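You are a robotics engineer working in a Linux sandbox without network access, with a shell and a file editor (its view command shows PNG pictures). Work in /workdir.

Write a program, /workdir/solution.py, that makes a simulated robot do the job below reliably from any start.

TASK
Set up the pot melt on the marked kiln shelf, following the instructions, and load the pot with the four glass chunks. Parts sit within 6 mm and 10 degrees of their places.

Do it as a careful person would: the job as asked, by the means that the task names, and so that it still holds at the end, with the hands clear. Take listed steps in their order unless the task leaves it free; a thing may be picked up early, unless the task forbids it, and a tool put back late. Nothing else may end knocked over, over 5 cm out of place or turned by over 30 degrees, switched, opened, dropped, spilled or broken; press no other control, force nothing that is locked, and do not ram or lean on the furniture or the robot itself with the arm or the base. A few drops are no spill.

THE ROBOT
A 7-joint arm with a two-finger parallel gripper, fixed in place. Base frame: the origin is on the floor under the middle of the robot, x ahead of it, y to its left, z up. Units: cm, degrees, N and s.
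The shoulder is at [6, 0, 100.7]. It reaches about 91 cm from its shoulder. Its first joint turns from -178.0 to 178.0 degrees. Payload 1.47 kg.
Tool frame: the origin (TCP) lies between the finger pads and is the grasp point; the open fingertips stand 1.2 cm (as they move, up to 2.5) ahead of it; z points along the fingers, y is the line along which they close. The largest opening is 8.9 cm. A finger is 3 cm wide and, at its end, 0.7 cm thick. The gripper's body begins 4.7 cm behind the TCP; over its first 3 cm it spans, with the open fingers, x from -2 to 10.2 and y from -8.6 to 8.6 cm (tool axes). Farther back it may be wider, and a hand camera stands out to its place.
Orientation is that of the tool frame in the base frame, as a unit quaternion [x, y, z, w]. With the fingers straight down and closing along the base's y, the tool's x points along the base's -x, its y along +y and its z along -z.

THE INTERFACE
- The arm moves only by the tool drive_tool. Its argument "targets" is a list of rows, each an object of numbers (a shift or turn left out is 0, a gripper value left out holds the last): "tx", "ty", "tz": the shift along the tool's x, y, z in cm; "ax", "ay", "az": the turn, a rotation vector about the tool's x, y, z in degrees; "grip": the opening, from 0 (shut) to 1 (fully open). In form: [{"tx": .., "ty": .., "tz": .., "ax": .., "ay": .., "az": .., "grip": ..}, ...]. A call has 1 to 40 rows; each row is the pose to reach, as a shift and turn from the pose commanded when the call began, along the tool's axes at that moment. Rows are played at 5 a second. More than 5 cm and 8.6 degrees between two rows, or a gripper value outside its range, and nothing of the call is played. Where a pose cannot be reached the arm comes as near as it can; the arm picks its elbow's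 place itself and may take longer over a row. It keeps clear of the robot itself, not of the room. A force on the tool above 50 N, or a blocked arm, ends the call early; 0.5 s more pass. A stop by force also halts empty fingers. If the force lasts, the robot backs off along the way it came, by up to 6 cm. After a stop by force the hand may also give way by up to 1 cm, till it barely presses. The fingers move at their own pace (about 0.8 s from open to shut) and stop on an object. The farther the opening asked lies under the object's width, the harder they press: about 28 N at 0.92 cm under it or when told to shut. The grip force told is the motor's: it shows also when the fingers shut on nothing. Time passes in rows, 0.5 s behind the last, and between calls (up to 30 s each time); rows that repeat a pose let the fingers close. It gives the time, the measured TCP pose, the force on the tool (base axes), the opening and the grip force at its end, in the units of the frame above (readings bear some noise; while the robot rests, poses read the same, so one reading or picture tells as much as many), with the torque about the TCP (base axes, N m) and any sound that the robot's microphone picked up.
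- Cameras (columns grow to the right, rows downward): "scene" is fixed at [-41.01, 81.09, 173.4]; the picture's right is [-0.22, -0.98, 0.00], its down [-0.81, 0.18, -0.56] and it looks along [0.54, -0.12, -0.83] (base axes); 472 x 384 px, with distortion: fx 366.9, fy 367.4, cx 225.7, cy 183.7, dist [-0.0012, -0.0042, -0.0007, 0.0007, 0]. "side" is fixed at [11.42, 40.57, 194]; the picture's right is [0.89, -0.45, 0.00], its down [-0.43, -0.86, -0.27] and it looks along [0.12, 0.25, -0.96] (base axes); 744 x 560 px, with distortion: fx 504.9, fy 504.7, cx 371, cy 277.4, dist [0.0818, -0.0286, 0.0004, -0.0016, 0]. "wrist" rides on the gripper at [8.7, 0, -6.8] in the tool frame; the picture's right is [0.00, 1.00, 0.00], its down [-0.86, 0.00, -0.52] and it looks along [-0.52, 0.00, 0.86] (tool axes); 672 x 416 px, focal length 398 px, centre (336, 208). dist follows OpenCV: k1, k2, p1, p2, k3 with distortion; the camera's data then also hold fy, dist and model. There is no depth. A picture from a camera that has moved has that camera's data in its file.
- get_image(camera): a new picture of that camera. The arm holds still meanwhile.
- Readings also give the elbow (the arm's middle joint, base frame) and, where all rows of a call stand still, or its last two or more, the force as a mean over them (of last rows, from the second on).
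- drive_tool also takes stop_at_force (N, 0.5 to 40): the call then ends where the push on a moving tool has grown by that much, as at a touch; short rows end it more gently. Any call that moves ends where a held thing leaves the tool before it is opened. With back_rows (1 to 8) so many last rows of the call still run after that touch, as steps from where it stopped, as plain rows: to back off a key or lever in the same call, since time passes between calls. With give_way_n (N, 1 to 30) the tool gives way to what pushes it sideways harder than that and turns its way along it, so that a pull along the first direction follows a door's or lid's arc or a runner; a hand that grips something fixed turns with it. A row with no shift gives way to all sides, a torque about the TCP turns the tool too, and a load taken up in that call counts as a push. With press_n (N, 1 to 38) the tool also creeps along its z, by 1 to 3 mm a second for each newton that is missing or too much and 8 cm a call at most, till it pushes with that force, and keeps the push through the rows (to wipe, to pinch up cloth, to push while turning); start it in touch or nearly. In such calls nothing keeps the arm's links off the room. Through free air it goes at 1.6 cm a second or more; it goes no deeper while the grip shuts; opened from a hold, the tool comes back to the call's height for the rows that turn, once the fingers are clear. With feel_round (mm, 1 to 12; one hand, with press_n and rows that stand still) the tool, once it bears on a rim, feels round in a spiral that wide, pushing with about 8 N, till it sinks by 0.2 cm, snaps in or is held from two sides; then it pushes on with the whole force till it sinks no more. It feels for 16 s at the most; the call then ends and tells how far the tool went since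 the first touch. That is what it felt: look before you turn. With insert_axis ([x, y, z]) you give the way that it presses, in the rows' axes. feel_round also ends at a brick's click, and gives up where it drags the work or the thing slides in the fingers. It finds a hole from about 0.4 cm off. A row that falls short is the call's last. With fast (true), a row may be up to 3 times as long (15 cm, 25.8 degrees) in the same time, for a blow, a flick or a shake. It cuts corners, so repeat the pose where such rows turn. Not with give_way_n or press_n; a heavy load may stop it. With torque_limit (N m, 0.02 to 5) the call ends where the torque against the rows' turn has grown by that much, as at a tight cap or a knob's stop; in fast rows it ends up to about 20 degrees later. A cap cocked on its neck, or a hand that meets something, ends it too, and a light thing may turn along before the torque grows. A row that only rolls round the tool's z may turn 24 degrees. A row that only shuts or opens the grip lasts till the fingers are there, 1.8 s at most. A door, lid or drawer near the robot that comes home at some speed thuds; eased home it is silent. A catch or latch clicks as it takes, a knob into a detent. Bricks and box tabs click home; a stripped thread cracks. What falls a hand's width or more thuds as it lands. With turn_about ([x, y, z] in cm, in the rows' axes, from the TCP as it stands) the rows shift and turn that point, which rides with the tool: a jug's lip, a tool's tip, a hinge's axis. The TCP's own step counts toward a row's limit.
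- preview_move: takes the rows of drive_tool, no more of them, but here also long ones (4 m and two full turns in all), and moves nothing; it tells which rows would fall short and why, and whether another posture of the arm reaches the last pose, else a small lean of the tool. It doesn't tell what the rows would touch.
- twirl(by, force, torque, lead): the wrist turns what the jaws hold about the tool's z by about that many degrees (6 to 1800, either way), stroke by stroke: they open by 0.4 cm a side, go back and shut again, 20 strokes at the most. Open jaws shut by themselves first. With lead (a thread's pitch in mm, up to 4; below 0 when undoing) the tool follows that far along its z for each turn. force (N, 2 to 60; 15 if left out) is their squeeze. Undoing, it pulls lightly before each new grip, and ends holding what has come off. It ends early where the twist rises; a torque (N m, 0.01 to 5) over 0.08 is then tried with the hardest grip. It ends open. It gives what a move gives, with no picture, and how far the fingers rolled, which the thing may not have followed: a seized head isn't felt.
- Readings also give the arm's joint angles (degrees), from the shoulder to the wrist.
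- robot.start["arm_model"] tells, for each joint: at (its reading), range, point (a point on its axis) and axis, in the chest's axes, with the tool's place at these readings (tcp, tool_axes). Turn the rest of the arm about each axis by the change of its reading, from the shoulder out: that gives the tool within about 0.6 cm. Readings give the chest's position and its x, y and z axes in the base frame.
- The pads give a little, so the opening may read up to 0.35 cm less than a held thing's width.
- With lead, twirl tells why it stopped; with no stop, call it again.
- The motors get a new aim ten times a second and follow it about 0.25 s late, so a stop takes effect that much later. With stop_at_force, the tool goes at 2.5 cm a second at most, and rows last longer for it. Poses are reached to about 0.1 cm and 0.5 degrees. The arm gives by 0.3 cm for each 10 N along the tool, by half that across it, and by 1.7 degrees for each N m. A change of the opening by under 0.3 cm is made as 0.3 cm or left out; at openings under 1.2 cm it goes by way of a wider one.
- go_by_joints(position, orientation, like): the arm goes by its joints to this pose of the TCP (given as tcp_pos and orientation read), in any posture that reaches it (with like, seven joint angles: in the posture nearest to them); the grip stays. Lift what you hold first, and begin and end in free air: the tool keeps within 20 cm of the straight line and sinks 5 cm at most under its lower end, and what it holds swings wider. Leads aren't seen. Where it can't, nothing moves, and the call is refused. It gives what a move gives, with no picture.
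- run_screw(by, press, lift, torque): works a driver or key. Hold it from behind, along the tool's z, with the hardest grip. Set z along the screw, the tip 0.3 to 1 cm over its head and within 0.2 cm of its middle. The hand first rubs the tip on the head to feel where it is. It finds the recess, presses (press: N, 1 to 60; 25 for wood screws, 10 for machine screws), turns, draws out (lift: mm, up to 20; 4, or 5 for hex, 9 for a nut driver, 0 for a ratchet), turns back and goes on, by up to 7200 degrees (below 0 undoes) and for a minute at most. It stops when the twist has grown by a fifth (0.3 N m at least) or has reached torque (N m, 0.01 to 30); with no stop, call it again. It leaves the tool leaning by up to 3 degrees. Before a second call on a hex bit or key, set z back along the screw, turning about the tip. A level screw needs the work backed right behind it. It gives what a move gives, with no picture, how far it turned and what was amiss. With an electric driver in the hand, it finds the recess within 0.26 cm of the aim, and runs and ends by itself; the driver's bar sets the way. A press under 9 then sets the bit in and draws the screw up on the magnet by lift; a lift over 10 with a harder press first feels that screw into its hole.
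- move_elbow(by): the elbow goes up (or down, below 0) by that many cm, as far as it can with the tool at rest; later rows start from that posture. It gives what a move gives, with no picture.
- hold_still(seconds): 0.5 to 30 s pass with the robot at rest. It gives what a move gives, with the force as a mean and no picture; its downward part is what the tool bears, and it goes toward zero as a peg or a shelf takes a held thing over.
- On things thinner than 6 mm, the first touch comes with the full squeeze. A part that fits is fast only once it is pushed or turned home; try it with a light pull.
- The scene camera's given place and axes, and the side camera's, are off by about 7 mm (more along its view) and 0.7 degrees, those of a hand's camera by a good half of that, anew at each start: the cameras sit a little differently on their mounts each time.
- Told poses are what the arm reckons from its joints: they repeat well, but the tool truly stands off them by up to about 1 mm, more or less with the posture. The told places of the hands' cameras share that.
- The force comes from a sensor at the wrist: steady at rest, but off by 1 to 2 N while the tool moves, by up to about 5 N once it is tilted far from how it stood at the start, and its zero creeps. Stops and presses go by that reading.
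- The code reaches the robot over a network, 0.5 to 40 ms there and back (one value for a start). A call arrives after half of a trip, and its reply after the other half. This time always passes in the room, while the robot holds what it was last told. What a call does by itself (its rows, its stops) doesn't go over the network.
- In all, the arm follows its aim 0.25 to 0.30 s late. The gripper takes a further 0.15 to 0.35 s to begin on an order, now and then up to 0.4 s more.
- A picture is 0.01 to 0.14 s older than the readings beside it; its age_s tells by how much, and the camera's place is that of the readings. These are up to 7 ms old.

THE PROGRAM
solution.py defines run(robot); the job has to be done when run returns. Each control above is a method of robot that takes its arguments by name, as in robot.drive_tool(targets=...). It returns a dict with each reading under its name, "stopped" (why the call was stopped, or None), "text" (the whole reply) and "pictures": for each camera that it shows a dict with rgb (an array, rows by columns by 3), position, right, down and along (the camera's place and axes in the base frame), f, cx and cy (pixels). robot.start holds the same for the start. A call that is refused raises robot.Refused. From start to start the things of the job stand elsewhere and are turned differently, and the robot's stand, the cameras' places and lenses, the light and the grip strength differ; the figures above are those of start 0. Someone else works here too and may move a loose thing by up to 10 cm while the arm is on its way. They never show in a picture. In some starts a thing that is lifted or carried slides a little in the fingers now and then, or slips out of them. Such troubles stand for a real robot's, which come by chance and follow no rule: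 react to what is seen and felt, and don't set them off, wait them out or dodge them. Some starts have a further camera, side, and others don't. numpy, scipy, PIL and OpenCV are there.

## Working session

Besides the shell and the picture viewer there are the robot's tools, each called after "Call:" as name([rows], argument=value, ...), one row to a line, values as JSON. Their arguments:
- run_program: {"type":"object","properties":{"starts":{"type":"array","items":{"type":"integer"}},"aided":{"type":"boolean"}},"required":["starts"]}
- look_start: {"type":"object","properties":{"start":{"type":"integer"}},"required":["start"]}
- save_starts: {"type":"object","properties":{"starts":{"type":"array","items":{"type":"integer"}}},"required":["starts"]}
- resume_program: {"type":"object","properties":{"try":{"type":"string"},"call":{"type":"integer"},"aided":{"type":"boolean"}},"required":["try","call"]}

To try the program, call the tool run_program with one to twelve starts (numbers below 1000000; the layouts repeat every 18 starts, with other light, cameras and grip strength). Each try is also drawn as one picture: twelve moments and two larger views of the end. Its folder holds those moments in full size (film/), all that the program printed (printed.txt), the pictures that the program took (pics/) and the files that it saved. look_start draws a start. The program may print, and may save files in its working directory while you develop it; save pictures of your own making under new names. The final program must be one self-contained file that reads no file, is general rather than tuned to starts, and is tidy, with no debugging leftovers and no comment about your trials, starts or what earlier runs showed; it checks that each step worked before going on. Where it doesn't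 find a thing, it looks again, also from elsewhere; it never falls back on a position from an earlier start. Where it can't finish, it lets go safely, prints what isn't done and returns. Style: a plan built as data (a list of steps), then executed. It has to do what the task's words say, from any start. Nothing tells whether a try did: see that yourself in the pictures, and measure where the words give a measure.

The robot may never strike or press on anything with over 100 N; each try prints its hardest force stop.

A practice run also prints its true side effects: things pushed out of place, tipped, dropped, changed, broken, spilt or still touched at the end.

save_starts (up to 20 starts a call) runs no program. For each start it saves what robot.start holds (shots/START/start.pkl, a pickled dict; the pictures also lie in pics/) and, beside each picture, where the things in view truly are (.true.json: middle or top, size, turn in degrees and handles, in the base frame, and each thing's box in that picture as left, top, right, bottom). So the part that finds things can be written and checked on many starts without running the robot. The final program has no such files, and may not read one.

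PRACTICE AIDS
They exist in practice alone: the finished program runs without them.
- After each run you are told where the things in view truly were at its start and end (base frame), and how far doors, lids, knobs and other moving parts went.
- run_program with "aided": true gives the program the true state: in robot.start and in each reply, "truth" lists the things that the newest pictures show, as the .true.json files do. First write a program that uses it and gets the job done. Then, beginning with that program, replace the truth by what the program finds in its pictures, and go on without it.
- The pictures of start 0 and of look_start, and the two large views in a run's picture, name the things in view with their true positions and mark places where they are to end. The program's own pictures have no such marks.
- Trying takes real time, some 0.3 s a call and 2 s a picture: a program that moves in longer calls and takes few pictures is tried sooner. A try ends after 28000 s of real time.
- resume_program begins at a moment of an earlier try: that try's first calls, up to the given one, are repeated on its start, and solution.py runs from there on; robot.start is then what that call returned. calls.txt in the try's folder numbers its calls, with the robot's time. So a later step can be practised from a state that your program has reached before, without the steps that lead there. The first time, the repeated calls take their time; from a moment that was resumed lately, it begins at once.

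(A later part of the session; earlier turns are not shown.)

```bash
cd /workdir; cat src/d_scene.py
```

```text
# ---------------------------------------------------------------------------------------------
# What is known of the bench
# ---------------------------------------------------------------------------------------------

CONVINCING = 0.48
FARTHEST = 86.0  # from the shoulder; no part could be taken beyond


class Scene:
    """The shelf and the parts, kept up to date by looking."""

    def __init__(self, arm):
        self.arm, self.shelf, self.parts = arm, None, []
        self.known = None  # points at which the bench has been seen to bear a part
        self.refuted = []  # what only looked like the part that is sought
        self.failed = []   # tool poses in which taking a part has failed

    @property
    def level(self):
        return self.shelf[2, 3]

    def bodies(self, *without):
        return [(SHELF, self.shelf)] + [part.body for part in self.parts if part not in without]

    def of_kind(self, kind):
        return [part for part in self.parts if part.kind is kind]

    def misses(self, kind):
        return len(self.of_kind(kind)) < kind.count

    def loose(self):
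        return [part for part in self.parts if part.step is None and part.kind is not KILN_SOCKET]

    def in_pot(self, part):
        spots = [apply(inv(pot.pose), part.middle) for pot in self.of_kind(KINDS["pot"]) if part.kind.shape is CHUNK]
        return any(norm(spot[:2]) < 3.8 and POT_FLOOR < spot[2] < POT.size[2] for spot in spots)

    def relocate(self, part, frame):
        """Notes a part's new pose; what is in the pot goes along with it."""
        for chunk in list(filter(self.in_pot, self.parts)) if part.kind.shape is POT else ():
            chunk.pose = frame @ inv(part.pose) @ chunk.pose
        part.pose = frame

    def skyline(self, *without):
        """The height of the tallest loose thing."""
        return max([self.level + SHELF_TOP] + [part.heights.max() for part in self.parts
                                               if part not in without and part.kind is not KILN_SOCKET])

    def over_shelf(self, points):
        return (np.abs(apply(inv(self.shelf), points)[..., :2]) < 9.5).all(-1)

    def outside(self, points):
        """How far the points lie outside the known part of the bench."""
        border = ConvexHull(self.known).equations
        return (points[..., :2] @ border[:, :2].T + border[:, 2]).max(-1)

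    def floor_under(self, points, kind):
        """The height at which such a part would come to rest there: on the bench, the shelf or in the pot."""
        floor = self.level + SHELF_TOP * self.over_shelf(points)
        for pot in self.of_kind(KINDS["pot"]) if kind.shape is CHUNK else ():
            floor = np.where(norm((points - pot.middle)[..., :2], axis=-1) < 3.6, pot.pose[2, 3] + POT_FLOOR, floor)
        return floor

    def looks_of(self, kind, point):
        """How such a part looks there; the shelf and the pot tinge a white one."""
        return TINGED.get(kind, kind) if self.over_shelf(point) else kind

    def look_at(self, point, distance=36.0, roll=0.0, lean=31.0, opening=FULL_OPENING):
        goal = viewpoint(point, distance, roll, lean)
        goal[2, 3] = max(goal[2, 3], self.skyline() + 5)
        self.arm.rise(min(goal[2, 3], self.level + 22))
        self.arm.move(goal, opening)
        if abs(self.arm.opening - opening) > 0.3:
            self.arm.grip(opening)
        return self.arm.look()

    def spot(self, sideways, outward):
        """A point of the bench, so far round the robot and so far out from the shelf's middle."""
        radius = norm((self.shelf[:3, 3] - SHOULDER)[:2])
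        direction = heading(azimuth(self.shelf[:3, 3]) + np.degrees(sideways / (radius + 8)))
        return SHOULDER * (1, 1, 0) + (radius + outward) * direction + self.level * UP

    # The shelf

    def find_shelf(self):
        """Looks for the shelf, first where the fixed camera is aimed, then to both sides of that."""
        arm, fixed = self.arm, self.arm.robot.start["pictures"]["scene"]
        heights, eye, ray = np.arange(56, 82, 2.5), np.array(fixed["position"]), np.array(fixed["along"])
        first = azimuth(eye + ray * (heights.mean() - eye[2]) / ray[2])
        arm.rise(SHOULDER[2] + 1)
        for lean, offset in product((44, 30), (0, -22, 22, -44)):
            arm.move(shifted(pointing_down(first + offset, lean), SHOULDER + 44 * heading(first + offset) + 2 * UP))
            arm.raise_elbow()
            shelf = find_shelf(arm.look(), heights)
            if shelf is not None:
                return self.adopt_shelf(shelf)
        raise Mishap("the marked shelf was not found")

    def adopt_shelf(self, shelf):
        """Takes this pose, turned so that its y points away from the robot."""
        outward = (shelf[:3, 3] - SHOULDER)[:2]
        self.shelf = shelf if outward @ shelf[:2, 1] > 0 else shelf @ spin(180)

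    def calibrate(self):
        """Looks at the shelf from several sides, which tells its pose and how the camera sits."""
        views = [self.look_at(self.shelf[:3, 3], 40)]
        again = find_shelf(views[0], self.level + np.array([-2.5, 0, 2.5]))
        if again is not None:
            self.adopt_shelf(again)
        for distance, roll, lean, opening in ((28, 0, 25, 4.5), (28, -105, 5, 2.7), (28, 105, 5, 4.5)):
            views.append(self.look_at(apply(self.shelf, SHELF_TOP * UP), distance, roll, lean, opening))
        self.shelf = calibrate(views, self.shelf, self.arm.optics)
        if min(view.agreement(MARKS, self.shelf, sigma=2.0)[0][0] for view in views) < 0.5:
            raise Mishap("the views of the shelf don't agree")
        learn_bench_colour(views, self.shelf, self.arm.optics)
        self.known = apply(self.shelf, SHELF.corners)[:, :2]
        return views[:1]

    def shelf_score(self, views, frame):
        """How well the views bear out the shelf there; 1 if they show too little of it."""
        seen = np.array([(scores[0] * asked, asked) for view, shape in product(views, (SHELF, MARKS))
                         for scores, asked in [view.agreement(shape, frame, self.bodies()[1:], sigma=1.5)]]).sum(0)
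        return seen[0] / seen[1] if seen[1] > 40 else 1.0

    def shift_shelf(self, frame):
        """Takes this pose of the shelf; what is placed on it has gone along."""
        for part in self.parts:
            if part.step:
                part.pose = frame @ inv(self.shelf) @ part.pose
        self.shelf = frame

    def shelf_stays(self, views):
        """Whether the views show the shelf about where it is thought to be; corrects its pose."""
        frame = fit(views, SHELF, self.shelf, (0.3, 0.3, 0.002, 0.01, 0.01, 1), self.bodies()[1:])
        distance, angle = gap(frame, self.shelf)
        before, after = (self.shelf_score(views, f) for f in (self.shelf, frame))
        if (distance > 0.2 or angle > 1) and after > max(before, 0.6):
            self.shift_shelf(frame)
        return max(before, after) > 0.55

    def find_shelf_again(self):
        print("The shelf is not where it was; looking for it.")
        views = [self.look_at(self.shelf[:3, 3], 46), self.look_at(self.shelf[:3, 3], 46, 60, 15)]
        shifts, guesses = box(*[np.arange(-13, 13.1, 0.5)] * 2, (0,)), []
        for frame in (self.shelf @ spin(angle) for angle in range(-45, 45, 3)):
            scores = sum(view.agreement(SHELF, frame, shifts=shifts, sigma=3.0)[0] for view in views)
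            guesses.append((scores.max(), shifted(frame, shifts[np.argmax(scores)])))
        frame = fit(views, SHELF, max(guesses, key=lambda guess: guess[0])[1], slack=0.6)
        self.shift_shelf(max((frame @ spin(a) for a in (0, 90, -90)), key=lambda f: self.shelf_score(views, f)))
        self.shift_shelf(fit(views, MARKS, self.shelf, bodies=self.bodies()[1:], slack=0.2))
        if not self.shelf_stays(views):
            raise Mishap("the shelf was not found again")

    # The parts

    def can_rest(self, kind, middles, floor, rests):
        """At which of these middles such a part may reach down to that height."""
        if rests is not ANYHOW:
            return self.floor_under(middles, kind) == floor
        props = np.vstack([apply(frame, shape.cloud) for shape, frame in self.bodies() if shape is not SOCKET])
        near = KDTree(props[props[:, 2] > floor - 0.7, :2]).query(middles[:, :2])[0] < kind.shape.radius
        return near | self.over_shelf(middles) & (floor < self.level + 2) | (floor == self.level)

    def guesses(self, views, kind, rests, centre, radius):
        """Poses in which the views may show such a part, each with its score and its view."""
        bodies, shape, floors = self.bodies(), kind.shape, [self.level]
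        if rests is LIES:
            floors += [self.level + SHELF_TOP]
            floors += [pot.pose[2, 3] + POT_FLOOR for pot in self.of_kind(KINDS["pot"]) if shape is CHUNK]
        if rests is ANYHOW:
            floors += list(np.arange(self.level + SHELF_TOP, self.skyline() + 0.6, SHELF_TOP))
        for view, rest, floor in product(views, rests[shape], floors):
            looks = kind if floor == self.level else TINGED.get(kind, kind)
            height = apply(shape.resting(pose(turn=rest)), shape.middle)[2]
            middles = likely_middles(view, looks, floor + height, centre, radius)
            if kind is not KILN_SOCKET:
                middles = middles[norm((middles - SHOULDER)[:, :2], axis=1) < FARTHEST]
            for score, frame in sweep(view, looks, middles[self.can_rest(kind, middles, floor, rests)],
                                      turns_of(kind, rest), bodies, 3 * kind.count + 2 if rests is STANDS else 2):
                yield score, view, frame

    def candidates(self, views, kind, rests, centre, radius):
        """Parts of this kind that the views may show, the likeliest first."""
        found, bodies = [], self.bodies()
        if rests is ANYHOW:
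            guesses = self.guesses(views[-5 if centre is None else -1:], kind, rests, centre, radius)
            guesses = sorted(guesses, key=lambda guess: -guess[0])[:40]
        else:
            guesses = self.guesses(views, kind, rests, centre, radius)
        for _, view, frame in guesses:
            frame = fit([view], kind.shape, frame, bodies=bodies)
            frame = locate(views, kind, frame, bodies, LOOSE if rests is ANYHOW else STANDING)
            if not any(clashes((kind.shape, frame), body) for body in bodies):
                found.append(Part(kind, frame, *rate(views, self.looks_of(kind, frame[:3, 3]), frame, bodies)))
        return sorted((part for part in found if part.score > CONVINCING), key=lambda part: -part.score)

    def add_missing(self, views, kind, rests, centre=None, radius=np.inf):
        """Adds what the views show of this kind.

        What only one of them shows gets a second look, and what is faint or may have fallen a close one.
        """
        if not self.misses(kind):
            return
        for part in self.candidates(views, kind, rests, centre, radius)[:4 * kind.count + 4]:
            bodies = self.bodies()
            if not self.misses(kind) or any(clashes(part.body, body) for body in bodies):
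                continue
            if part.sightings < 2:
                views.append(self.look_at(part.middle, 44, 20, 42))
                part.pose = locate(views, kind, part.pose, bodies)
                part.score, part.sightings = rate(views, self.looks_of(kind, part.middle), part.pose, bodies)
            plain = rests is STANDS and part.score > {CHUNK: 0.6, SOCKET: 0.0}.get(kind.shape, 0.72)
            if part.score > CONVINCING and part.sightings >= 2 and (plain or self.bears_close_look(part)):
                self.parts.append(part)
                if rests is STANDS and kind is not KILN_SOCKET:
                    self.known = np.vstack([self.known, apply(part.pose, kind.shape.corners)[:, :2]])

    def survey(self, views=(), rests=STANDS):
        """Looks over the bench until all parts are found."""
        views = list(views)
        rounds = ([(24, 2, 31), (18, 14, 44), (0, 14, 44), (-24, 12, 44), (-24, 0, 31)],
                  [(-34, 4, 35), (-14, -8, 24), (14, -8, 24), (36, 4, 35)],
                  [(38, -8, 24), (30, 14, 44), (0, -12, 20), (-32, -8, 24), (-12, 14, 44)])
        for number, stations in enumerate(rounds):
            views += [self.look_at(self.spot(sideways, outward), 46, 0, lean) for sideways, outward, lean in stations]
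            for kind in KINDS.values():
                self.add_missing(views, kind, rests)
            if rests is STANDS and number == 0:
                self.add_missing(views, KILN_SOCKET, STANDS)
            if not any(map(self.misses, KINDS.values())):
                break

    def confirm(self, part, views, least=CONVINCING - 0.1):
        """Whether the views show the part about where it is thought to be, or None; corrects its pose."""
        others = self.bodies(part)
        frame = locate(views, part.kind, part.pose, others)
        score, sightings = rate(views, self.looks_of(part.kind, part.middle), frame, others)
        if sightings and score > least:
            part.pose, part.score = frame, score
            return True
        return False if sightings else None

    def study(self, part, views):
        """Finds from close views just how a part lies that has fallen or has been turned over."""
        kind, shape, others = part.kind, part.kind.shape, self.bodies(part)
        if shape is POST:
            part.pose = sort_out_post(views, part.pose, others)
        else:
            part.pose = locate(views, kind, part.pose, others, UPRIGHT if shape is CHUNK else LOOSE)
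        axes = np.vstack([part.pose[:3, :3].T, -part.pose[:3, :3].T])
        upmost, floor = axes[np.argmax(axes[:, 2])], self.floor_under(part.middle, kind)
        if angle_between(upmost, UP) < (2 if shape is BAR else 5) and abs(part.heights.min() - floor) < 0.5:
            level = pose(turn=np.degrees(np.cross(upmost, UP))) @ part.pose
            part.pose = locate(views, kind, shape.resting(level, part.middle * (1, 1, 0) + floor * UP), others)
        part.score = rate(views, self.looks_of(kind, part.middle), part.pose, others)[0]

    def bears_close_look(self, part):
        """Whether the part is really there, seen from close by; corrects its pose."""
        kind, first = part.kind, part.body
        if any(body[0] is kind.shape and clashes(first, body) for body in self.refuted):
            return False
        distance = 30 + np.clip(1.5 * self.outside(part.middle), 0, 14)
        views = [self.look_at(part.middle, distance, roll, 14) for roll in (-75, 75, 0)]
        self.study(part, views)
        if part.score < 0.75:
            for other in self.candidates(views, kind, ANYHOW, part.middle, 2 + kind.shape.radius / 2)[:3]:
                self.study(other, views)
                if other.score > part.score + 0.06:
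                    part.pose, part.score = other.pose, other.score
        if part.score > (0.42 if kind.shape is CHUNK else 0.58):
            return True
        self.refuted.append(first)
        return False

    def find_again(self, part, views=()):
        """Searches for a part that is no longer where it was, and for those that it may have knocked aside."""
        centre, views, kinds = part.middle * (1, 1, 0) + self.level * UP, list(views), [part.kind]
        self.parts.remove(part)
        self.refuted.clear()
        for roll, lean, rests, radius in ((0, 28, LIES, 14), (-60, 14, LIES, 26), (60, 14, ANYHOW, 18)):
            views.append(self.look_at(centre, 42, roll, lean))
            for other in list(self.parts) if radius > 14 else ():
                near = norm(other.middle - centre) < 20 and other.kind is not KILN_SOCKET and not self.in_pot(other)
                if near and self.confirm(other, views, 0.3) is False:
                    self.parts.remove(other)
                    kinds.append(other.kind)
            for kind in dict.fromkeys(kinds):
                self.add_missing(views, kind, rests, centre, radius)
            if not any(map(self.misses, kinds)):
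                return
        self.survey(rests=LIES)

    def look_closer(self, part):
        """Finds out anew how a part lies that is not quite as it was thought to be."""
        self.parts.remove(part)
        self.refuted.clear()
        seen = replace(part, step=None)
        try:
            there = self.bears_close_look(seen)
        finally:
            self.parts.append(part)
        if there:
            self.relocate(part, seen.pose)
        else:
            self.find_again(part)

    def refresh(self, point):
        """Looks at this place from above, and finds again the parts that have been moved away from it."""
        view = self.look_at(point * (1, 1, 0) + self.level * UP, 40)
        for part in self.loose():
            if part in self.parts and view.framed(view.project(apply(part.pose, part.kind.shape.corners))).all():
                if self.confirm(part, [view]) is False:
                    print(f"A {part.kind.name} is not seen where it was; looking for it.")
                    self.find_again(part, [view])
```

```bash
cd /workdir; cat src/e_grasp.py src/f_handle.py
```

```text
# ---------------------------------------------------------------------------------------------
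# Choosing how to take a part
# ---------------------------------------------------------------------------------------------

LEANS = (0, 8, 16, 24, 32, -8)
STEEP_LEANS = (-16, -23, -30, 44, 54)
HAND_TIPS = np.vstack([apply(CAMERA, box((-1.4, 1.4), (-1.4, 1.4), (0,))), box((0,), (-7, 7), (-5,)),
                       box((-6,), (0,), (-8,)), box((-7, 7), (0,), (-25,)), box((0,), (-7, 7), (-25,))])


@dataclass
class Grasp:
    part: Part
    held: np.ndarray  # the part's pose in the tool frame
    width: float      # of the part between the jaws
    opening: float    # of the jaws on their way to it
    cost: float
    target: np.ndarray = None  # the pose that the part is to get
    origin: np.ndarray = None  # the pose from which it was taken

    @property
    def tool(self):
        return self.part.pose @ inv(self.held)

    @property
    def release_opening(self):
        return self.width + {CHUNK: 0.45, POST: 0.9, BAR: 1.2}.get(self.part.kind.shape, 1.8)

    @property
    def way_out(self):
        """The direction in which the open fingers leave the part."""
        return UP if self.part.kind.period else self.part.pose[:3, 2]

    def backed_off(self, clear):
        """The tool's pose on its way in, with the fingers so far clear of the part."""
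        body, tips = apply(self.part.pose, self.part.kind.shape.corners), apply(self.tool, fingers(self.opening).corners)
        return shifted(self.tool, ((body @ self.way_out).max() - (tips @ self.way_out).min() + clear) * self.way_out)


@dataclass
class Targets:
    """Poses in which a part may be let go, with what speaks against each."""
    poses: np.ndarray
    costs: np.ndarray
    seated: bool = True     # whether the part is set down by touch
    steepest: float = 40.0  # the most that the tool may lean there
    leeway: float = 0.33    # how far above such a pose the touch may come

    @classmethod
    def of(cls, pairs, **more):
        return cls(*map(np.array, zip(*pairs)), **more)

    def like(self, frame):
        """Those that lie about as this pose does."""
        steps = inv(frame) @ self.poses
        turns = Rotation.from_matrix(steps[:, :3, :3]).magnitude()
        near = (norm(steps[:, :3, 3], axis=1) < 5) & (np.degrees(turns) < (7 if self.seated else 22))
        return replace(self, poses=self.poses[near], costs=self.costs[near])


def pinch(part, width, point, across, lean, depth, higher=0.0):
    """The part's pose in a tool that shuts on this point, with its tips so far past it or just off the floor."""
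    down = across * across[2] - UP
    tool = pose(point)
    tool[:3, :3] = np.c_[np.cross(across, down), across, down] / (norm(down), 1, norm(down))
    tool = tool @ pose(turn=(0, lean, 0)) @ pose((0, 0, depth - higher - fingertip(width)))
    spare = apply(tool, fingers(width).corners)[:, 2].min() - (part.heights.min() + 0.25 + higher)
    return inv(tool @ pose((0, 0, min(0.0, spare) / -tool[2, 2]))) @ part.pose


def wall_grasps(part):
    """The ways to take the ring or the pot by its wall."""
    radius, height, depth, flare = (5.1, 1.1, 0.75, 0) if part.kind.shape is RING else (4.48, 4.1, 1.42, 0.167)
    upright, width = Part(part.kind, pose()), part.kind.width
    leans = LEANS + (STEEP_LEANS[:3] if tilt_of(part.pose) > 25 else ())
    for around, side, lean in product(range(0, 360, 15), SIDES, leans):
        across = side * (heading(around) - flare * UP) / np.hypot(1, flare)
        held = pinch(upright, width, radius * heading(around) + height * UP, across, lean, depth)
        grasp = Grasp(part, held, width, 3.0, 0.06 * abs(lean) + (lean < 0))
        slant = angle_between(grasp.tool[:3, 2], -UP)
        if slant < 58 and apply(grasp.tool, fingers(grasp.opening).corners)[:, 2].min() > part.heights.min():
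            grasp.cost += 0.15 * max(0, slant - 35)
            yield grasp


def block_grasps(part):
    """The ways to take a post, a bar or a chunk between two of its faces."""
    shape, width, (x, y, z) = part.kind.shape, part.kind.width, part.pose[:3, :3].T
    point, depth = part.middle, 0.6 if shape is BAR else 1.0
    if shape is BAR:
        holds = [(across, width, x, (0, 1.5, -1.5, 3, -3, 5.5, -5.5)) for across in (y, z)]
    elif shape is CHUNK:
        holds = [(across, width, np.cross(UP, across), (0, 0.5, -0.5, 0.9, -0.9)) for across in (x, y)]
    elif abs(z[2]) > 0.8:
        holds, point = [(across, width, z, (0,)) for across in (x, y)], point + np.sign(z[2]) * z
    else:
        holds = [(across, width, z, (0, 1, -1)) for across in (x, y)] + [(z, POST.size[2], x, (0,))]
    leans = LEANS + (STEEP_LEANS if tilt_of(part.pose) > 25 else ())
    for across, span, along, offsets in [hold for hold in holds if abs(hold[0][2]) < 0.72]:
        for side, offset, lean in product(SIDES, offsets, leans):
            cost = (0.03 * abs(lean) + 0.5 * (lean < 0)) * (1 if shape is POST else 2)
            cost += 0.4 * abs(offset) + 2 * (span - width) + 4 * (abs(offset) > 3)
            for play, higher, worry in ((2.0, 0, 0.0), (1.1, 0, 1.0), (0.8, 0.2, 2.5), (0.8, 0.38, 4.0)):
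                held = pinch(part, span, point + offset * along, side * across, lean, depth, higher)
                yield Grasp(part, held, span, span + play, cost + worry)


def alike(kind, frame):
    """The poses in which the part looks as it does in this one."""
    return [frame @ spin(a) for a in np.arange(0, 360, kind.period or 15)]


class Room:
    """Tells how good a pose of the hand is, with the things of the scene about."""

    def __init__(self, scene, *without):
        self.level, self.bodies = scene.level, scene.bodies(*without)
        self.bodies = [(CHUNK_BULK if shape is CHUNK else shape, frame) for shape, frame in self.bodies]
        clouds = [apply(frame, shape.cloud) for shape, frame in self.bodies]
        self.bounds = np.array([(cloud.min(0), cloud.max(0)) for cloud in clouds])
        points = np.vstack([cloud - drop * UP for cloud in clouds for drop in (0, 1.2, 3)])
        points = points[points[:, 2] > self.level + 0.3]
        self.points = points[np.unique(np.round(points / 0.3), axis=0, return_index=True)[1]]
        self.border = ConvexHull(np.vstack([scene.known, SHOULDER[:2]])).equations
        self._clearances = {}

    def _distance(self, points, above):
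        """The least distance from the points to the things that reach above that height."""
        least = 9.0
        for (shape, frame), (low, high) in zip(self.bodies, self.bounds):
            near = points[((points > low - 1) & (points < high + 1)).all(1)]
            if high[2] > above and len(near):
                least = min(least, shape.distance(apply(inv(frame), near)).min())
        return least

    def clearance(self, tool, opening):
        """The least gap between the hand and the things, here and straight above."""
        skin = apply(tool, fingers(opening).cloud)
        above = skin[:, 2].min() - 0.22
        seen = apply(inv(tool), self.points[self.points[:, 2] > above])
        seen = seen[(np.abs(seen - (2, 0, -13)) < (12, 12, 19)).all(1)]
        return min(hand(opening).distance(seen).min(initial=9.0), self._distance(skin, above))

    def fits(self, frame):
        """Whether a chunk can fall from this pose past the things around it."""
        return self._distance(apply(frame, CHUNK_BULK.cloud), frame[2, 3]) > 0.1

    def strain(self, tools):
        """What speaks against these poses, for the arm and for what may stand outside the known part."""
        spare = np.minimum(spare_reach(tools), spare_reach(shifted(tools, 9 * UP)))
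        roll = np.abs(roll_of(tools))
        tips = np.swapaxes(tools[..., :3, :3] @ HAND_TIPS.T + tools[..., :3, 3:], -1, -2)
        overhang = (tips[..., :2] @ self.border[:, :2].T + self.border[:, 2]).max((-1, -2))
        cost = (0.5 * np.maximum(0, 3.5 - spare) ** 2 + (np.maximum(0, roll - 95) / 25) ** 2 + roll / 300
                + 0.1 * np.maximum(0, overhang - 2) + 0.6 * np.maximum(0, overhang - 12))
        return np.where((spare < 0.3) | (roll > 160) | (tips[..., 2].min(-1) < self.level + 1.5), np.inf, cost)

    def cost(self, tool, opening, least=0.15):
        key = (opening, *np.round(tool[:3].ravel(), 2))
        if key not in self._clearances:
            self._clearances[key] = self.clearance(tool, opening)
        clearance = self._clearances[key]
        return np.inf if clearance < least else 5 * max(0, 1.0 - clearance) ** 2 + 0.15 * max(0, 3 - clearance)

    def best_target(self, grasp, targets, limit=np.inf):
        """The cheapest of the targets for the held part, if it costs less than the limit, and its cost."""
        tools, best = targets.poses @ inv(grasp.held), None
        leans = np.degrees(np.arccos(np.clip(-tools[:, 2, 2], -1, 1)))
        bounds = np.where(leans > targets.steepest, np.inf, self.strain(tools) + targets.costs
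                          + 0.1 * np.maximum(0, leans - 33))
        for i in np.argsort(bounds):
            if bounds[i] >= limit:
                break
            cost = bounds[i] + self.cost(tools[i], grasp.release_opening, 0.15 if targets.seated else 0.35)
            if cost < limit and (targets.seated or self.fits(targets.poses[i])):
                best, limit = targets.poses[i], cost
        return best, limit


def plan_grasps(scene, part, targets, count, without=()):
    """The best ways to take the part and bring it to one of the targets, the very best first."""
    room, good = Room(scene, part, *without), []
    grasps = list(block_grasps(part) if part.kind.period else wall_grasps(part))
    if not grasps:
        return []
    tools = np.array([grasp.tool for grasp in grasps])
    bounds = room.strain(tools) + [grasp.cost for grasp in grasps]
    for failed in scene.failed:
        bounds += 8 * (norm((tools - failed)[:, :3, 3], axis=1) < 2) * (np.abs(tools[:, :3, 1] @ failed[:3, 1]) > 0.9)
    for i in np.argsort(bounds):
        grasp, limit = grasps[i], good[count - 1].cost if len(good) >= count else np.inf
        if bounds[i] + targets.costs.min() >= limit:
            break
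        grasp.cost = bounds[i] + room.cost(grasp.tool, grasp.opening)
        if grasp.way_out[2] < 0.95:
            grasp.cost += room.cost(grasp.backed_off(4), grasp.opening)
        if grasp.cost < limit:
            grasp.target, cost = room.best_target(grasp, targets, limit - grasp.cost)
            grasp.cost += cost
            if grasp.target is not None:
                good = sorted(good + [grasp], key=lambda g: g.cost)
    return good[:count]


# ---------------------------------------------------------------------------------------------
# Taking parts and putting them down
# ---------------------------------------------------------------------------------------------

class Handler:
    def __init__(self, scene):
        self.scene, self.arm = scene, scene.arm
        self.grasp = None  # set while the jaws are shut on a part

    def travel(self, goal, opening=None):
        """Goes up, across over everything, and down to the goal."""
        arm, scene = self.arm, self.scene
        load = [self.grasp.part] if self.grasp else []
        points = np.vstack([hand(max(arm.opening, opening or 0)).corners]
                           + [apply(self.grasp.held, part.kind.shape.cloud) for part in load])
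        sockets, skyline = scene.of_kind(KILN_SOCKET), scene.skyline(*load)
        for z in np.arange(scene.level + 5, scene.level + 30):
            ends = [shifted(p, max(0, z - p[2, 3]) * UP) for p in (arm.pose, goal)]
            swept = np.vstack([apply(p, points) for p in way(*ends, np.linspace(0, 1, 20))])
            if swept[:, 2].min() > skyline + 1.5 and all(
                    SOCKET.distance(apply(inv(s.pose), swept)).min() > 2 for s in sockets):
                break
        arm.rise(ends[0][2, 3])
        arm.reach(ends[1], opening)
        if ends[1][2, 3] > goal[2, 3] + 0.1:
            arm.lower(goal)

    def choose(self, parts, targets):
        """Looks at the parts, and gives the best way to take one of them that the arm can follow."""
        def options(count):
            found = [grasp for part in parts for grasp in plan_grasps(self.scene, part, targets, count)]
            if not found:
                raise NoWay(f"there is no way to take a {parts[0].kind.name} and put it down")
            return sorted(found, key=lambda grasp: grasp.cost)

        self.scene.refresh((options(1)[0].part if len(parts) > 1 else parts[0]).middle)
        if any(part not in self.scene.parts for part in parts):
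            raise Mishap(f"a {parts[0].kind.name} had been moved")
        self.arm.raise_elbow()
        for grasp in options(5):
            stations = [shifted(p, up * UP) for p in (grasp.tool, grasp.target @ inv(grasp.held)) for up in (9, 0, 9)]
            if self.arm.can_pass(stations):
                return grasp
        raise NoWay(f"the {parts[0].kind.name} is out of reach")

    def aim_at(self, grasp):
        """Measures the part again from here; it must be about where the grasp was planned for."""
        part, before, retreat, view = grasp.part, grasp.part.pose, grasp.backed_off(4), self.arm.look()
        seen = self.scene.confirm(part, [view])
        distance, angle = gap(before, part.pose)
        if seen is False or distance > 0.8 or angle > 10:
            self.arm.move(retreat, pace=1.5)
            if seen:
                self.scene.look_closer(part)
            else:
                self.scene.find_again(part, [view])
            raise Mishap(f"the {part.kind.name} was not where it had been")

    def give_up(self, grasp, reason):
        """Notes that this grasp has failed, and finds out anew how the part lies."""
        self.scene.failed.append(grasp.tool)
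        self.arm.move(grasp.backed_off(4), pace=1.5)
        self.scene.look_closer(grasp.part)
        raise Mishap(reason)

    def take(self, grasp):
        arm, part = self.arm, grasp.part
        self.travel(grasp.backed_off(4), grasp.opening)
        self.aim_at(grasp)
        if arm.feel(grasp.backed_off(2.5), 0.5, 6) or arm.feel(grasp.tool, 0.5, 6):
            self.give_up(grasp, f"the way down to the {part.kind.name} was not free")
        self.aim_at(grasp)
        if gap(arm.pose, grasp.tool)[0] > 0.12 or gap(arm.pose, grasp.tool)[1] > 1.0:
            arm.feel(grasp.tool, 0.2, 6)
        arm.grip(0)
        if abs(arm.opening - grasp.width) > min(0.5, 0.6 * grasp.width):
            arm.grip(grasp.opening)
            self.give_up(grasp, f"the jaws did not shut on the {part.kind.name}")
        grasp.held[2, 3] -= apply(inv(grasp.tool), arm.pose[:3, 3])[2]
        grasp.origin, part.step, self.grasp = part.pose, None, grasp
        arm.move(shifted(arm.pose, 3 * UP), pace=1.0)
        self.measure_held()

    def holding(self):
        return self.arm.opening > 0.5 * self.grasp.width

    def measure_held(self):
        """Finds how the part now sits in the fingers, and gives the picture."""
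        grasp, part = self.grasp, self.grasp.part
        if not self.holding():
            raise Mishap(f"the {part.kind.name} slipped out")
        view = self.arm.look()
        looks = TINGED.get(part.kind, part.kind)
        self.scene.relocate(part, view.tool @ grasp.held)
        frame, part.score = in_fingers(view, looks, part.pose, self.scene.bodies(part))
        if part.score < (0.1 if part.kind.shape is CHUNK else 0.25):
            raise Mishap(f"it can't be seen how the {part.kind.name} sits in the fingers")
        grasp.held = inv(view.tool) @ frame
        return view

    def put(self, targets_now):
        """Brings the held part to its target. targets_now(view) gives the targets as that view has them."""
        arm, grasp, part = self.arm, self.grasp, self.grasp.part

        def goal(above=0.0):
            return shifted(grasp.target @ inv(grasp.held), above * UP)

        self.travel(goal(4.0))
        targets = targets_now(self.measure_held()).like(grasp.target)
        grasp.target = Room(self.scene, part).best_target(grasp, targets)[0]
        if grasp.target is None:
            raise Mishap(f"there is no room to put the {part.kind.name} down")
        if targets.seated:
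            clear = 1.3 if part.kind.shape in (BAR, POT) else 0.8
            arm.lower(goal(clear))
            self.measure_held()
            arm.settle(goal(clear))
            arm.feel(shifted(arm.pose, -(clear + 0.7) * UP), 0.15, 3)
        else:
            arm.lower(goal(3.5))
            arm.feel(goal(), 0.3, 4)
        if not self.holding():
            raise Mishap(f"the {part.kind.name} slipped out")
        if targets.seated and arm.pose[2, 3] > goal(targets.leeway)[2, 3]:
            raise Mishap(f"the {part.kind.name} met something above its place")
        self.release()

    def release(self):
        grasp, self.grasp = self.grasp, None
        self.scene.relocate(grasp.part, self.arm.pose @ grasp.held)
        self.arm.grip(grasp.release_opening)
        self.arm.move(shifted(self.arm.pose, 7 * grasp.way_out), pace=1.5)

    def set_back(self):
        """Puts the held part down where it was taken from."""
        arm, grasp = self.arm, self.grasp
        goal = grasp.origin @ inv(grasp.held)
        if norm((goal - arm.pose)[:2, 3]) > 1:
            self.travel(shifted(goal, 3 * UP))
        arm.feel(shifted(goal, -2 * UP), 0.2, 3)
        self.release()
        self.scene.relocate(grasp.part, grasp.origin)

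    def parking(self, part):
        """Free places of the bench to stand the part on, or to lay a post on that can't be stood up at once."""
        scene, shape = self.scene, part.kind.shape
        around = np.arange(-45, 46, 1.5)
        spots = scene.shelf[:3, 3] + box(around, around, (0,))
        inside = -scene.outside(spots)
        free = KDTree(Room(scene, part).points[:, :2]).query(spots[:, :2])[0] - shape.radius
        costs = (0.4 * np.maximum(0, 7 - free) + 0.4 * np.maximum(0, 5 - inside)
                 + 0.1 * np.abs(norm((spots - SHOULDER)[:, :2], axis=1) - 54))
        costs[(free < 1) | (inside < 2.5) | scene.over_shelf(spots)] = np.inf
        turns = [(pose(), 0.0)]
        if shape is POST:
            tips = [(pose(), 0.0)] + [(pose(turn=12 * s * axis), 1.5) for s in SIDES for axis in np.eye(3)[:2]]
            sides = [(pose(turn=90 * s * axis), 9.0) for s in SIDES for axis in np.eye(3)[:2]]
            turns = [(tip @ rest, a + b) for (tip, a), (rest, b) in product(tips, turns + sides)]
        pairs = []
        for _ in range(3):
            spot, cost = spots[np.argmin(costs)], costs.min()
            costs[norm(spots - spot, axis=1) < 7] = np.inf
            for (turn, extra), angle in product(turns, range(0, 360, 15)):
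                frame = shape.resting(spin(angle) @ turn, spot)
                pairs.append((frame, cost + extra + 2 * abs(frame[:3, 2] @ heading(azimuth(spot)))))
        return Targets.of(pairs, steepest=58.0, leeway=0.8)

    def park(self, part):
        """Sets the part down on a free place of the bench, upright if that can be done."""
        targets = self.parking(part)
        self.take(self.choose([part], targets))
        self.put(lambda view: targets)
        self.scene.find_again(part)
```

```bash
cd /workdir; cat src/g_job.py; cat dev/hooks.py dev/inject.py
```

```text
# ---------------------------------------------------------------------------------------------
# The job
# ---------------------------------------------------------------------------------------------

@dataclass(frozen=True)
class Step:
    """One part to put in its place, which is given in the shelf's frame."""
    words: str
    kind: str
    place: tuple


BAR_LEVEL = SHELF_TOP + NOTCH_FLOOR
POT_LEVEL = BAR_LEVEL + BAR_SIDE - POT_FOOT
CHUNK_LEVEL = POT_LEVEL + POT_FLOOR
SLOT = 1.25

PLAN = [
    Step("the ring on the circle", "ring", (0, 0, SHELF_TOP)),
    Step("a post on the far left square", "post", (-POST_X, POST_Y, SHELF_TOP)),
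    Step("a post on the far right square", "post", (POST_X, POST_Y, SHELF_TOP)),
    Step("a post on the near left square", "post", (-POST_X, -POST_Y, SHELF_TOP)),
    Step("a post on the near right square", "post", (POST_X, -POST_Y, SHELF_TOP)),
    Step("a bar in the far notches", "bar", (0, POST_Y, BAR_LEVEL)),
    Step("a bar in the near notches", "bar", (0, -POST_Y, BAR_LEVEL)),
    Step("the pot on the bars", "pot", (0, 0, POT_LEVEL)),
    Step("the yellow chunk in the pot", "yellow chunk", (-SLOT, -SLOT, CHUNK_LEVEL)),
    Step("the green chunk in the pot", "green chunk", (SLOT, -SLOT, CHUNK_LEVEL)),
    Step("the white chunk in the pot", "white chunk", (-SLOT, SLOT, CHUNK_LEVEL)),
    Step("the blue chunk in the pot", "blue chunk", (SLOT, SLOT, CHUNK_LEVEL)),
]

LIES_OVER = {"ring": ("pot", "bar"), "post": ("pot", "bar"), "bar": ("pot",)}
ATTEMPTS = 20  # for each step, those that only put things right included


def nearest_alike(kind, frame, to):
    if not kind.period:
        return shifted(spin(bearing(to[:3, 0])), frame[:3, 3])
    return min(alike(kind, frame), key=lambda f: gap(f, to)[1])


class Job:
    def __init__(self, robot):
        self.arm = Arm(robot)
        self.scene = Scene(self.arm)
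        self.handler = Handler(self.scene)
        self.attempts = Counter()

    # Where things belong

    def undone(self):
        return [step for step in PLAN if all(part.step != step for part in self.scene.parts)]

    def next_step(self):
        """The first step that is still to be tried, or None. Only a chunk may be passed over."""
        for step in self.undone():
            if self.attempts[step] < ATTEMPTS:
                return step
            if "chunk" not in step.kind:
                break
        return None

    def placed(self, *names):
        return [part for name in names for part in self.scene.of_kind(KINDS[name]) if part.step]

    def supports(self, step):
        """The parts that this step's part will rest on."""
        if step.kind == "bar":
            return [post for post in self.placed("post") if post.step.place[1] == step.place[1]]
        return self.placed("bar") if step.kind == "pot" else self.placed("pot") if "chunk" in step.kind else []

    def place_of(self, step):
        """The step's place, moved to suit the parts that it rests on."""
        frame = self.scene.shelf @ pose(step.place)
        if step.kind == "bar":
            left, right = sorted((apply(inv(frame), post.middle) for post in self.supports(step)), key=tuple)
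            return frame @ pose((0, (left[1] + right[1]) / 2, 0), (0, 0, bearing(right - left)))
        if step.kind == "pot":
            across = np.mean([apply(inv(frame), bar.middle)[1] for bar in self.supports(step)])
            return frame @ pose((0, across, 0))
        if "chunk" in step.kind:
            return shifted(frame, (self.supports(step)[0].pose - self.scene.shelf)[:3, 3] * (1, 1, 0))
        return frame

    def targets(self, step):
        """The poses in which the step's part may be let go."""
        kind, place = KINDS[step.kind], self.place_of(step)
        if kind.shape is not CHUNK:
            return Targets.of([(frame, 0.0) for frame in alike(kind, place)])
        x, y = np.sign(step.place[:2])
        tilts = ((0, 0, 0), (10 * y, 0, 0), (0, -10 * x, 0))
        spots = [(0, height) for height in np.arange(0.8, 4.5, 0.4)] + [(0.25, 2.4), (0.6, 2.4), (0.25, 2.8), (1.0, 2.8)]
        return Targets.of([(frame, 3 * height + 10 * inward + 0.05 * norm(tilt))
                           for (inward, height), tilt in product(spots, tilts)
                           for frame in alike(kind, place @ pose((-x * inward, -y * inward, 0), tilt)
                                              @ pose(height * UP))],
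                          seated=False)

    def fault(self, part, step, slack):
        """What is wrong with how the part sits in this step's place, or None."""
        if part.kind.shape is CHUNK:
            return None if self.scene.in_pot(part) else "is not in the pot"
        distance, angle = gap(part.pose, nearest_alike(part.kind, self.scene.shelf @ pose(step.place), part.pose))
        return f"sits {distance:.1f} cm and {angle:.0f} degrees off" if distance > slack or angle > 14 * slack else None

    # One step

    def put_in_place(self, parts, step):
        handler, scene = self.handler, self.scene

        def targets_now(view):
            if not scene.shelf_stays([view]):
                raise Mishap("the shelf is not seen where it was")
            if any(scene.confirm(support, [view]) is False for support in self.supports(step)):
                raise Mishap(f"what the {step.kind} is to rest on is not seen in its place")
            return self.targets(step)

        grasp = handler.choose(parts, self.targets(step))
        handler.take(grasp)
        handler.put(targets_now)
        self.check(grasp.part, step)

    def check(self, part, step):
        """Measures the part in its place."""
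        scene, kind = self.scene, part.kind
        part.pose = nearest_alike(kind, self.place_of(step), part.pose)
        if kind.shape is CHUNK:
            view = scene.look_at(part.middle, 26, 0, 31)
            looks = scene.looks_of(kind, part.middle)
            middles = likely_middles(view, looks, part.middle[2], self.supports(step)[0].middle, 3)
            for _, frame in sweep(view, looks, middles, turns_of(kind), scene.bodies(part), 1):
                part.pose = frame
        else:
            self.arm.grip(6.5)
            view = self.arm.look()
        if not scene.confirm(part, [view], 0.25 if kind.shape is CHUNK else CONVINCING - 0.1):
            scene.find_again(part, [view])
            raise Mishap(f"the {kind.name} was not seen in its place")
        fault = self.fault(part, step, 0.35)
        if fault:
            scene.look_closer(part)
            raise Mishap(f"the {kind.name} {fault}")
        part.step = step

    def covers(self, kind):
        """The placed parts that lie over such a part on the shelf, the uppermost first."""
        return self.placed(*LIES_OVER.get(kind.name, ()))

    def blockers(self, part):
        """The parts that have to go before this one can be taken, the uppermost first."""
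        scene, targets = self.scene, self.handler.parking(part)
        if plan_grasps(scene, part, targets, 1):
            return []
        near = [other for other in scene.parts if other is not part and other.kind is not KILN_SOCKET
                and not scene.in_pot(other) and norm(other.middle - part.middle) < other.kind.shape.radius + 14]
        if not plan_grasps(scene, part, targets, 1, near):
            raise Mishap(f"the {part.kind.name} can't be got at")
        for other in sorted(near, key=lambda other: (not other.step, -norm(other.middle - part.middle))):
            rest = [neighbour for neighbour in near if neighbour is not other]
            if plan_grasps(scene, part, targets, 1, rest):
                near = rest
        near += [cover for other in near if other.step for cover in self.covers(other.kind)]
        return sorted(dict.fromkeys(near), key=lambda other: -other.heights.max())

    def park_one(self, parts):
        """Sets the first of these parts that can be taken on a free place of the bench."""
        for part in parts:
            try:
                return self.handler.park(part)
            except NoWay as reason:
                print(f"Making room: {reason}.")
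        raise Mishap(f"the {parts[-1].kind.name} can't be got at")

    def clear_away(self, part):
        """Sets the part aside, and before it the parts that hem it in."""
        waiting = self.blockers(part) + [part]
        while part in self.scene.parts:
            self.park_one([other for other in waiting if other in self.scene.parts])

    def advance(self, step):
        """Does the next thing that this step needs."""
        scene, kind = self.scene, KINDS[step.kind]
        for rests in (LIES, ANYHOW):
            if all(part.step for part in scene.of_kind(kind)):
                scene.refuted.clear()
                scene.survey(rests=rests)
        loose = [part for part in scene.loose() if part.kind is kind]
        if not loose:
            self.attempts[step] = ATTEMPTS
            raise Mishap(f"no {kind.name} is to be found")
        for part in loose:
            if not self.fault(part, step, 0.35):
                part.step = step
                return
        strays = [part for part in scene.loose() if not scene.in_pot(part)
                  and (scene.over_shelf(part.middle) or part.heights.min() > scene.level + 0.7)]
        in_the_way = self.covers(kind) + [part for part in strays if part.kind.shape is not kind.shape]
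        in_the_way += [part for part in loose if kind.shape is not CHUNK and tilt_of(part.pose) > 5]
        if in_the_way:
            return self.clear_away(max(in_the_way, key=lambda part: part.heights.max()))
        choice = [part for part in loose if part in strays] or loose
        try:
            self.put_in_place(choice, step)
        except NoWay as reason:
            print(f"Putting {step.words}: {reason}; making room first.")
            self.clear_away(choice[0])

    # The whole

    def inspect(self):
        """Looks the set-up over, and takes back the steps whose parts are no longer in their places."""
        scene = self.scene
        top = apply(scene.shelf, BAR_LEVEL * UP)
        views = [scene.look_at(top, 34, roll, lean) for roll, lean in ((0, 31), (70, 10), (0, 8))]
        if not scene.shelf_stays(views):
            scene.find_shelf_again()
            raise Mishap("the shelf had been moved")
        for part in [part for part in scene.parts if part.step]:
            if part not in scene.parts:
                continue
            seen = scene.confirm(part, views, 0.2)
            if seen and part.score < 0.65 and part.kind.shape is not CHUNK:
                studied = replace(part, pose=locate(views, part.kind, part.pose, scene.bodies(part), LOOSE))
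                if rate(views, part.kind, studied.pose, scene.bodies(part))[0] > part.score + 0.12:
                    part.pose = studied.pose
            if seen is False or self.fault(part, part.step, 0.5):
                print(f"A {part.kind.name} is no longer seen in its place.")
                part.step = None
                scene.look_closer(part)

    def recover(self):
        """Leaves the hand empty and clear after a mishap, and finds out how things stand."""
        arm, scene, handler = self.arm, self.scene, self.handler
        near_shelf = norm((arm.pose - scene.shelf)[:2, 3]) < 22
        if handler.grasp:
            arm.grip(0)
            if handler.holding():
                handler.set_back()
        lost, handler.grasp = handler.grasp, None
        if lost:
            lost.part.pose = shifted(lost.origin, (arm.pose @ lost.held - lost.origin)[:3, 3] * (1, 1, 0))
            scene.find_again(lost.part)
        if near_shelf:
            self.inspect()

    def get_ready(self):
        self.scene.find_shelf()
        self.scene.survey(self.scene.calibrate())

    def carry_out(self):
        """Works through the plan; after the last step and after each mishap, what is done is checked."""
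        ready = troubled = inspected = False
        while self.attempts[None] < ATTEMPTS:
            step = self.next_step() if ready else None
            self.attempts[step] += 1
            try:
                if not ready:
                    self.get_ready()
                    ready = True
                elif troubled:
                    self.recover()
                elif step:
                    inspected = False
                    self.advance(step)
                elif not inspected:
                    self.inspect()
                    inspected = True
                else:
                    return
                troubled = False
            except (Mishap, self.arm.robot.Refused) as mishap:
                print(f"{f'Putting {step.words}' if step else 'Looking'}: {mishap}.")
                troubled = True

    def withdraw(self):
        """Lets go of what may still be held, on whatever lies below, and takes the hand clear."""
        arm = self.arm
        if self.handler.grasp:
            if self.handler.holding():
                arm.feel(shifted(arm.pose, (self.scene.level - arm.pose[2, 3]) * UP), 0.5, 4)
            self.handler.release()
        if self.scene.shelf is not None:
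            arm.rise(self.scene.level + 26)


def run(robot):
    job = Job(robot)
    job.carry_out()
    try:
        job.withdraw()
    except (Mishap, robot.Refused) as mishap:
        print(f"Taking the hand clear: {mishap}.")
    undone = [step.words for step in job.undone()]
    print("Not done: " + "; ".join(undone) + "." if undone else "The pot melt is set up and loaded.")


# ---- development hooks ----
import pickle as _pk, time as _tm
_LOG, _T = [], {'truth': [], 'now': 0, 'n': 0}
def _p(*a):
    line = '[%.0f] ' % _T['now'] + ' '.join(str(x) for x in a)
    open('trace.txt', 'a').write(line + '\n')
def _f(m): return '(%.2f %.2f %.2f y%.1f t%.1f)' % (*m[:3, 3], bearing(m[:3, 0]), angle_between(m[:3, 2], UP))
def _err(part):
    key = part.kind.name.split()[0]
    T = [t for t in _T['truth'] if key in t['name'].split() and ('chunk' in t['name']) == ('chunk' in part.kind.name) and 'centre' in t]
    if not T: return '?'
    t = min(T, key=lambda t: norm(part.middle - t['centre']))
    return 'err %s a%.0f tilt%s' % (np.round(part.middle - t['centre'], 2), wrap(bearing(part.pose[:3, 0]) - t['yaw'], part.kind.period or 1e-3), t.get('tilt'))
_read0 = Arm._read
def _read(self, reply):
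    _T['now'] = reply['time_s']; r = _read0(self, reply); _T['n'] += 1
    if r and 'left the tool' in r: _p('   SLIP at', np.round(self.pose[:3, 3], 1))
    elif r: _p('   stopped:', r[:90] if 'as much as was asked' not in r else 'touch', reply['ft_force'])
    if 'sound' in reply['text'] or 'thud' in reply['text']: _p('   SOUND', {k: v for k, v in reply.items() if 'sound' in k or 'heard' in k})
    return r
Arm._read = _read
def _look(self):
    r = self.robot.get_image(camera="wrist"); pic = r["pictures"]["wrist"]; _T['truth'] = r.get('truth', [])
    v = View(pic, self.opening, self.optics); v.no = len(_LOG)
    sc = _T['job'].scene
    _LOG.append(dict(pic={k: x for k, x in pic.items() if k != 'rgb'}, png=cv2.imencode('.png', np.asarray(pic['rgb']))[1], opening=self.opening, truth=_T['truth'], t=_T['now'], mount=self.optics.mount, colour=self.optics.bench_colour,
                     shelf=sc.shelf, parts=[(p.kind.name, p.pose.copy(), p.step and p.step.words) for p in sc.parts], joints=self.joints, held=_T['job'].handler.grasp and (_T['job'].handler.grasp.part.kind.name, _T['job'].handler.grasp.held.copy())))
    return v
Arm.look = _look
def _wrap(cls, name, after):
    f0 = getattr(cls, name)
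    def f(self, *a, **k):
        try: r = f0(self, *a, **k)
        except Mishap as e:
            _p('  !!', name, e); raise
        after(self, r, *a); return r
    setattr(cls, name, f)
_init0 = Job.__init__
def _init(self, robot): _T['job'] = self; _init0(self, robot)
Job.__init__ = _init
_wrap(Scene, 'calibrate', lambda s, r: _p('shelf', _f(s.shelf), np.round(s.arm.optics.mount[:3, 3], 2), np.round(turn_of(s.arm.optics.mount), 2), 'pics', len(_LOG)))
_wrap(Scene, 'survey', lambda s, r, *a: _p('survey pics', len(_LOG), ' '.join('%s %.2f/%d' % (p.kind.name[:4], p.score, p.sightings) for p in s.parts)))
_wrap(Scene, 'find_again', lambda s, r, p, *v: _p('  FIND_AGAIN', p.kind.name, _f(p.pose), 'missing', [k.name for k in KINDS.values() if s.misses(k)], 'pic', len(_LOG) - 1))
_wrap(Scene, 'bears_close_look', lambda s, r, p: _p('  CLOSE', p.kind.name, _f(p.pose), 'sc %.2f' % p.score, r, _err(p), 'pic', len(_LOG) - 1))
_wrap(Handler, 'choose', lambda s, g, *a: _p(g.part.kind.name, 'cost %.1f open %.1f tilt %.0f/%.0f roll %.0f/%.0f spare %.1f/%.1f' % (g.cost, g.opening, angle_between(g.tool[:3, 2], -UP), 180 - tilt_of(g.target @ inv(g.held)), roll_of(g.tool), roll_of(g.target @ inv(g.held)), spare_reach(g.tool), spare_reach(g.target @ inv(g.held)))))
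_wrap(Handler, 'aim_at', lambda s, r, g: _p('  aim pic', len(_LOG) - 1, _f(g.part.pose), _err(g.part), 'q', np.round(s.arm.joints).astype(int)))
_wrap(Handler, 'measure_held', lambda s, r: _p('  held pic', len(_LOG) - 1, 'sc %.2f' % s.grasp.part.score, np.round(s.grasp.held[:3, 3], 2), _f(s.grasp.part.pose), _err(s.grasp.part), 'open', s.arm.opening))
_rel0 = Handler.release
def _rel(self):
    g = self.grasp; g.target is None or _p('  release', np.round((self.arm.pose @ g.held - g.target)[:3, 3], 2), 'a %.1f' % gap(self.arm.pose @ g.held, g.target)[1], 'z %.2f' % ((self.arm.pose @ g.held)[2, 3] - self.scene.level), 'q', np.round(self.arm.joints).astype(int)); _rel0(self)
Handler.release = _rel
_wrap(Job, 'check', lambda s, r, p, st: _p('  check pic', len(_LOG) - 1, _f(inv(s.scene.shelf) @ p.pose), _err(p), 'sc %.2f' % p.score))
_wrap(Job, 'inspect', lambda s, r: _p('INSPECT pic', len(_LOG) - 1, ' '.join('%s %.2f' % (p.kind.name[:4], p.score) for p in s.scene.parts if p.step)))
_ss0 = Scene.shelf_score
def _ss(self, views, frame):
    r = _ss0(self, views, frame)
    if r < 0.7: _p('  LOW shelf score %.2f' % r)
    return r
Scene.shelf_score = _ss
_wrap(Scene, 'shift_shelf', lambda s, r, f: _p('  SHIFT shelf', _f(f)))
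_print0 = print
def print(*a): _p('PRINT', *a); _print0(*a)
def _verdict(robot):
    T = {}
    for cam in ('scene', 'wrist'):
        for t in robot.get_image(camera=cam).get('truth', []):
            if 'centre' in t: T[(t['name'], tuple(t['centre']))] = t
    T = list(T.values()); sh = [t for t in T if 'shelf' in t['name']]
    if not sh: return
    S = inv(pose(sh[0]['centre'], (0, 0, sh[0]['yaw']))); out = []
    for t in T:
        n = t['name']; c = apply(S, t['centre']); a = np.abs(c[:2]); y = abs(wrap(t['yaw'] - sh[0]['yaw'], 180))
        if 'chunk' in n: out.append('%s(%.1f %.1f %.1f a%.0f t%d)' % (n[:2], c[0], c[1], c[2] - 7.7, wrap(y, 90), t['tilt']))
        for k, p, z, rnd in (('ring', (0, 0), 1.8, 1), ('post', (7.2, 2.9), 3.2, 0), ('bar', (0, 2.9), 5.5, 0), ('pot', (0, 0), 8.3, 1)):
            if k in n.split(): out.append('%s %.2f%s' % (k, norm(np.r_[a - p, c[2] - z]), '' if rnd or y < 1.5 else '/%.0f' % y))
    _p('VERDICT', *out)

_run0 = run
def run(robot):
    t0 = _tm.process_time()
    try: _run0(robot); _verdict(robot)
    finally:
        _pk.dump(_LOG, open('log.pkl', 'wb')); print('time', _T['now'], 'calls', _T['n'], 'pics', len(_LOG), 'cpu %.0f' % (_tm.process_time() - t0))


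# ---- injected troubles (practice only) ----
_RATE = dict(RATES)
_move0 = Arm.move
def _move(self, goal, opening=None, pace=4.0):
    h = _T['job'].handler; plan = _T.get('drop')
    if plan is not None and h.grasp and _T.get('travel'):
        d = gap(self.pose, goal)[0]
        if plan[0] < d:
            n = int(np.clip(np.ceil(max(plan[0] / 2.5, self._extent(goal)[1] * plan[0] / d / 6)), 1, 30)); sh = np.linspace(0, plan[0] / d, n + 1)[1:]
            sh = np.r_[sh, np.minimum(1, sh[-1] + np.array([1, 2, 2.5, 2.5]) * min(plan[1], 6 * d / max(1, self._extent(goal)[1])) / d)]
            rows = self._rows(self._way(goal, sh))
            for r in rows[max(0, n - 1):]: r['grip'] = (self.opening + 1.5) / FULL_OPENING
            _T['drop'] = None; self._read(self.robot.drive_tool(targets=rows)); _p('INJECT drop', h.grasp.part.kind.name, np.round(self.pose[:3, 3], 1), 'shelf frame', np.round(apply(inv(h.scene.shelf), self.pose[:3, 3]), 1))
            self.grip(min(8, self.opening + 1)); self.move(shifted(self.pose, 3 * UP))
            raise Mishap('injected slip')
        plan[0] -= d
    _move0(self, goal, opening, pace)
Arm.move = _move
_travel0 = Handler.travel
def _travel(self, goal, opening=None):
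    rng = _T.setdefault('rng', np.random.default_rng(int(np.asarray(self.arm.robot.start['pictures']['wrist']['rgb']).astype(int).sum())))
    _T['drop'] = None
    if self.grasp:
        k = self.grasp.part.kind.name.split()[-1]; done = _T.setdefault('dropped', Counter())
        if rng.random() < _RATE.get(k, 0) and done[self.grasp.part.kind.name] < 1 + (k == 'post'):
            done[self.grasp.part.kind.name] += 1
            _T['drop'] = [rng.uniform(0.5, 14) if rng.random() < EARLY else rng.uniform(10, 8 + gap(self.arm.pose, goal)[0]), rng.uniform(0.5, 2.5)]
    elif rng.random() < _RATE.get('shelf', 0) and not _T.get('shelved'):
        _T['shelved'] = True; s = self.scene
        _T['true_shelf'] = s.shelf; _T['shift'] = True
    _T['travel'] = True
    try: _travel0(self, goal, opening)
    finally: _T['travel'] = False
Handler.travel = _travel
_adv0 = Job.advance
def _adv(self, step):
    if _T.pop('shift', None):
        s, rng = self.scene, _T['rng']
        s.shift_shelf(shifted(s.shelf, rng.uniform(2, 10) * heading(rng.uniform(0, 360))) @ spin(rng.uniform(-20, 20))); _p('INJECT shelf belief; true', _f(_T['true_shelf']))
    _adv0(self, step)
Job.advance = _adv
```

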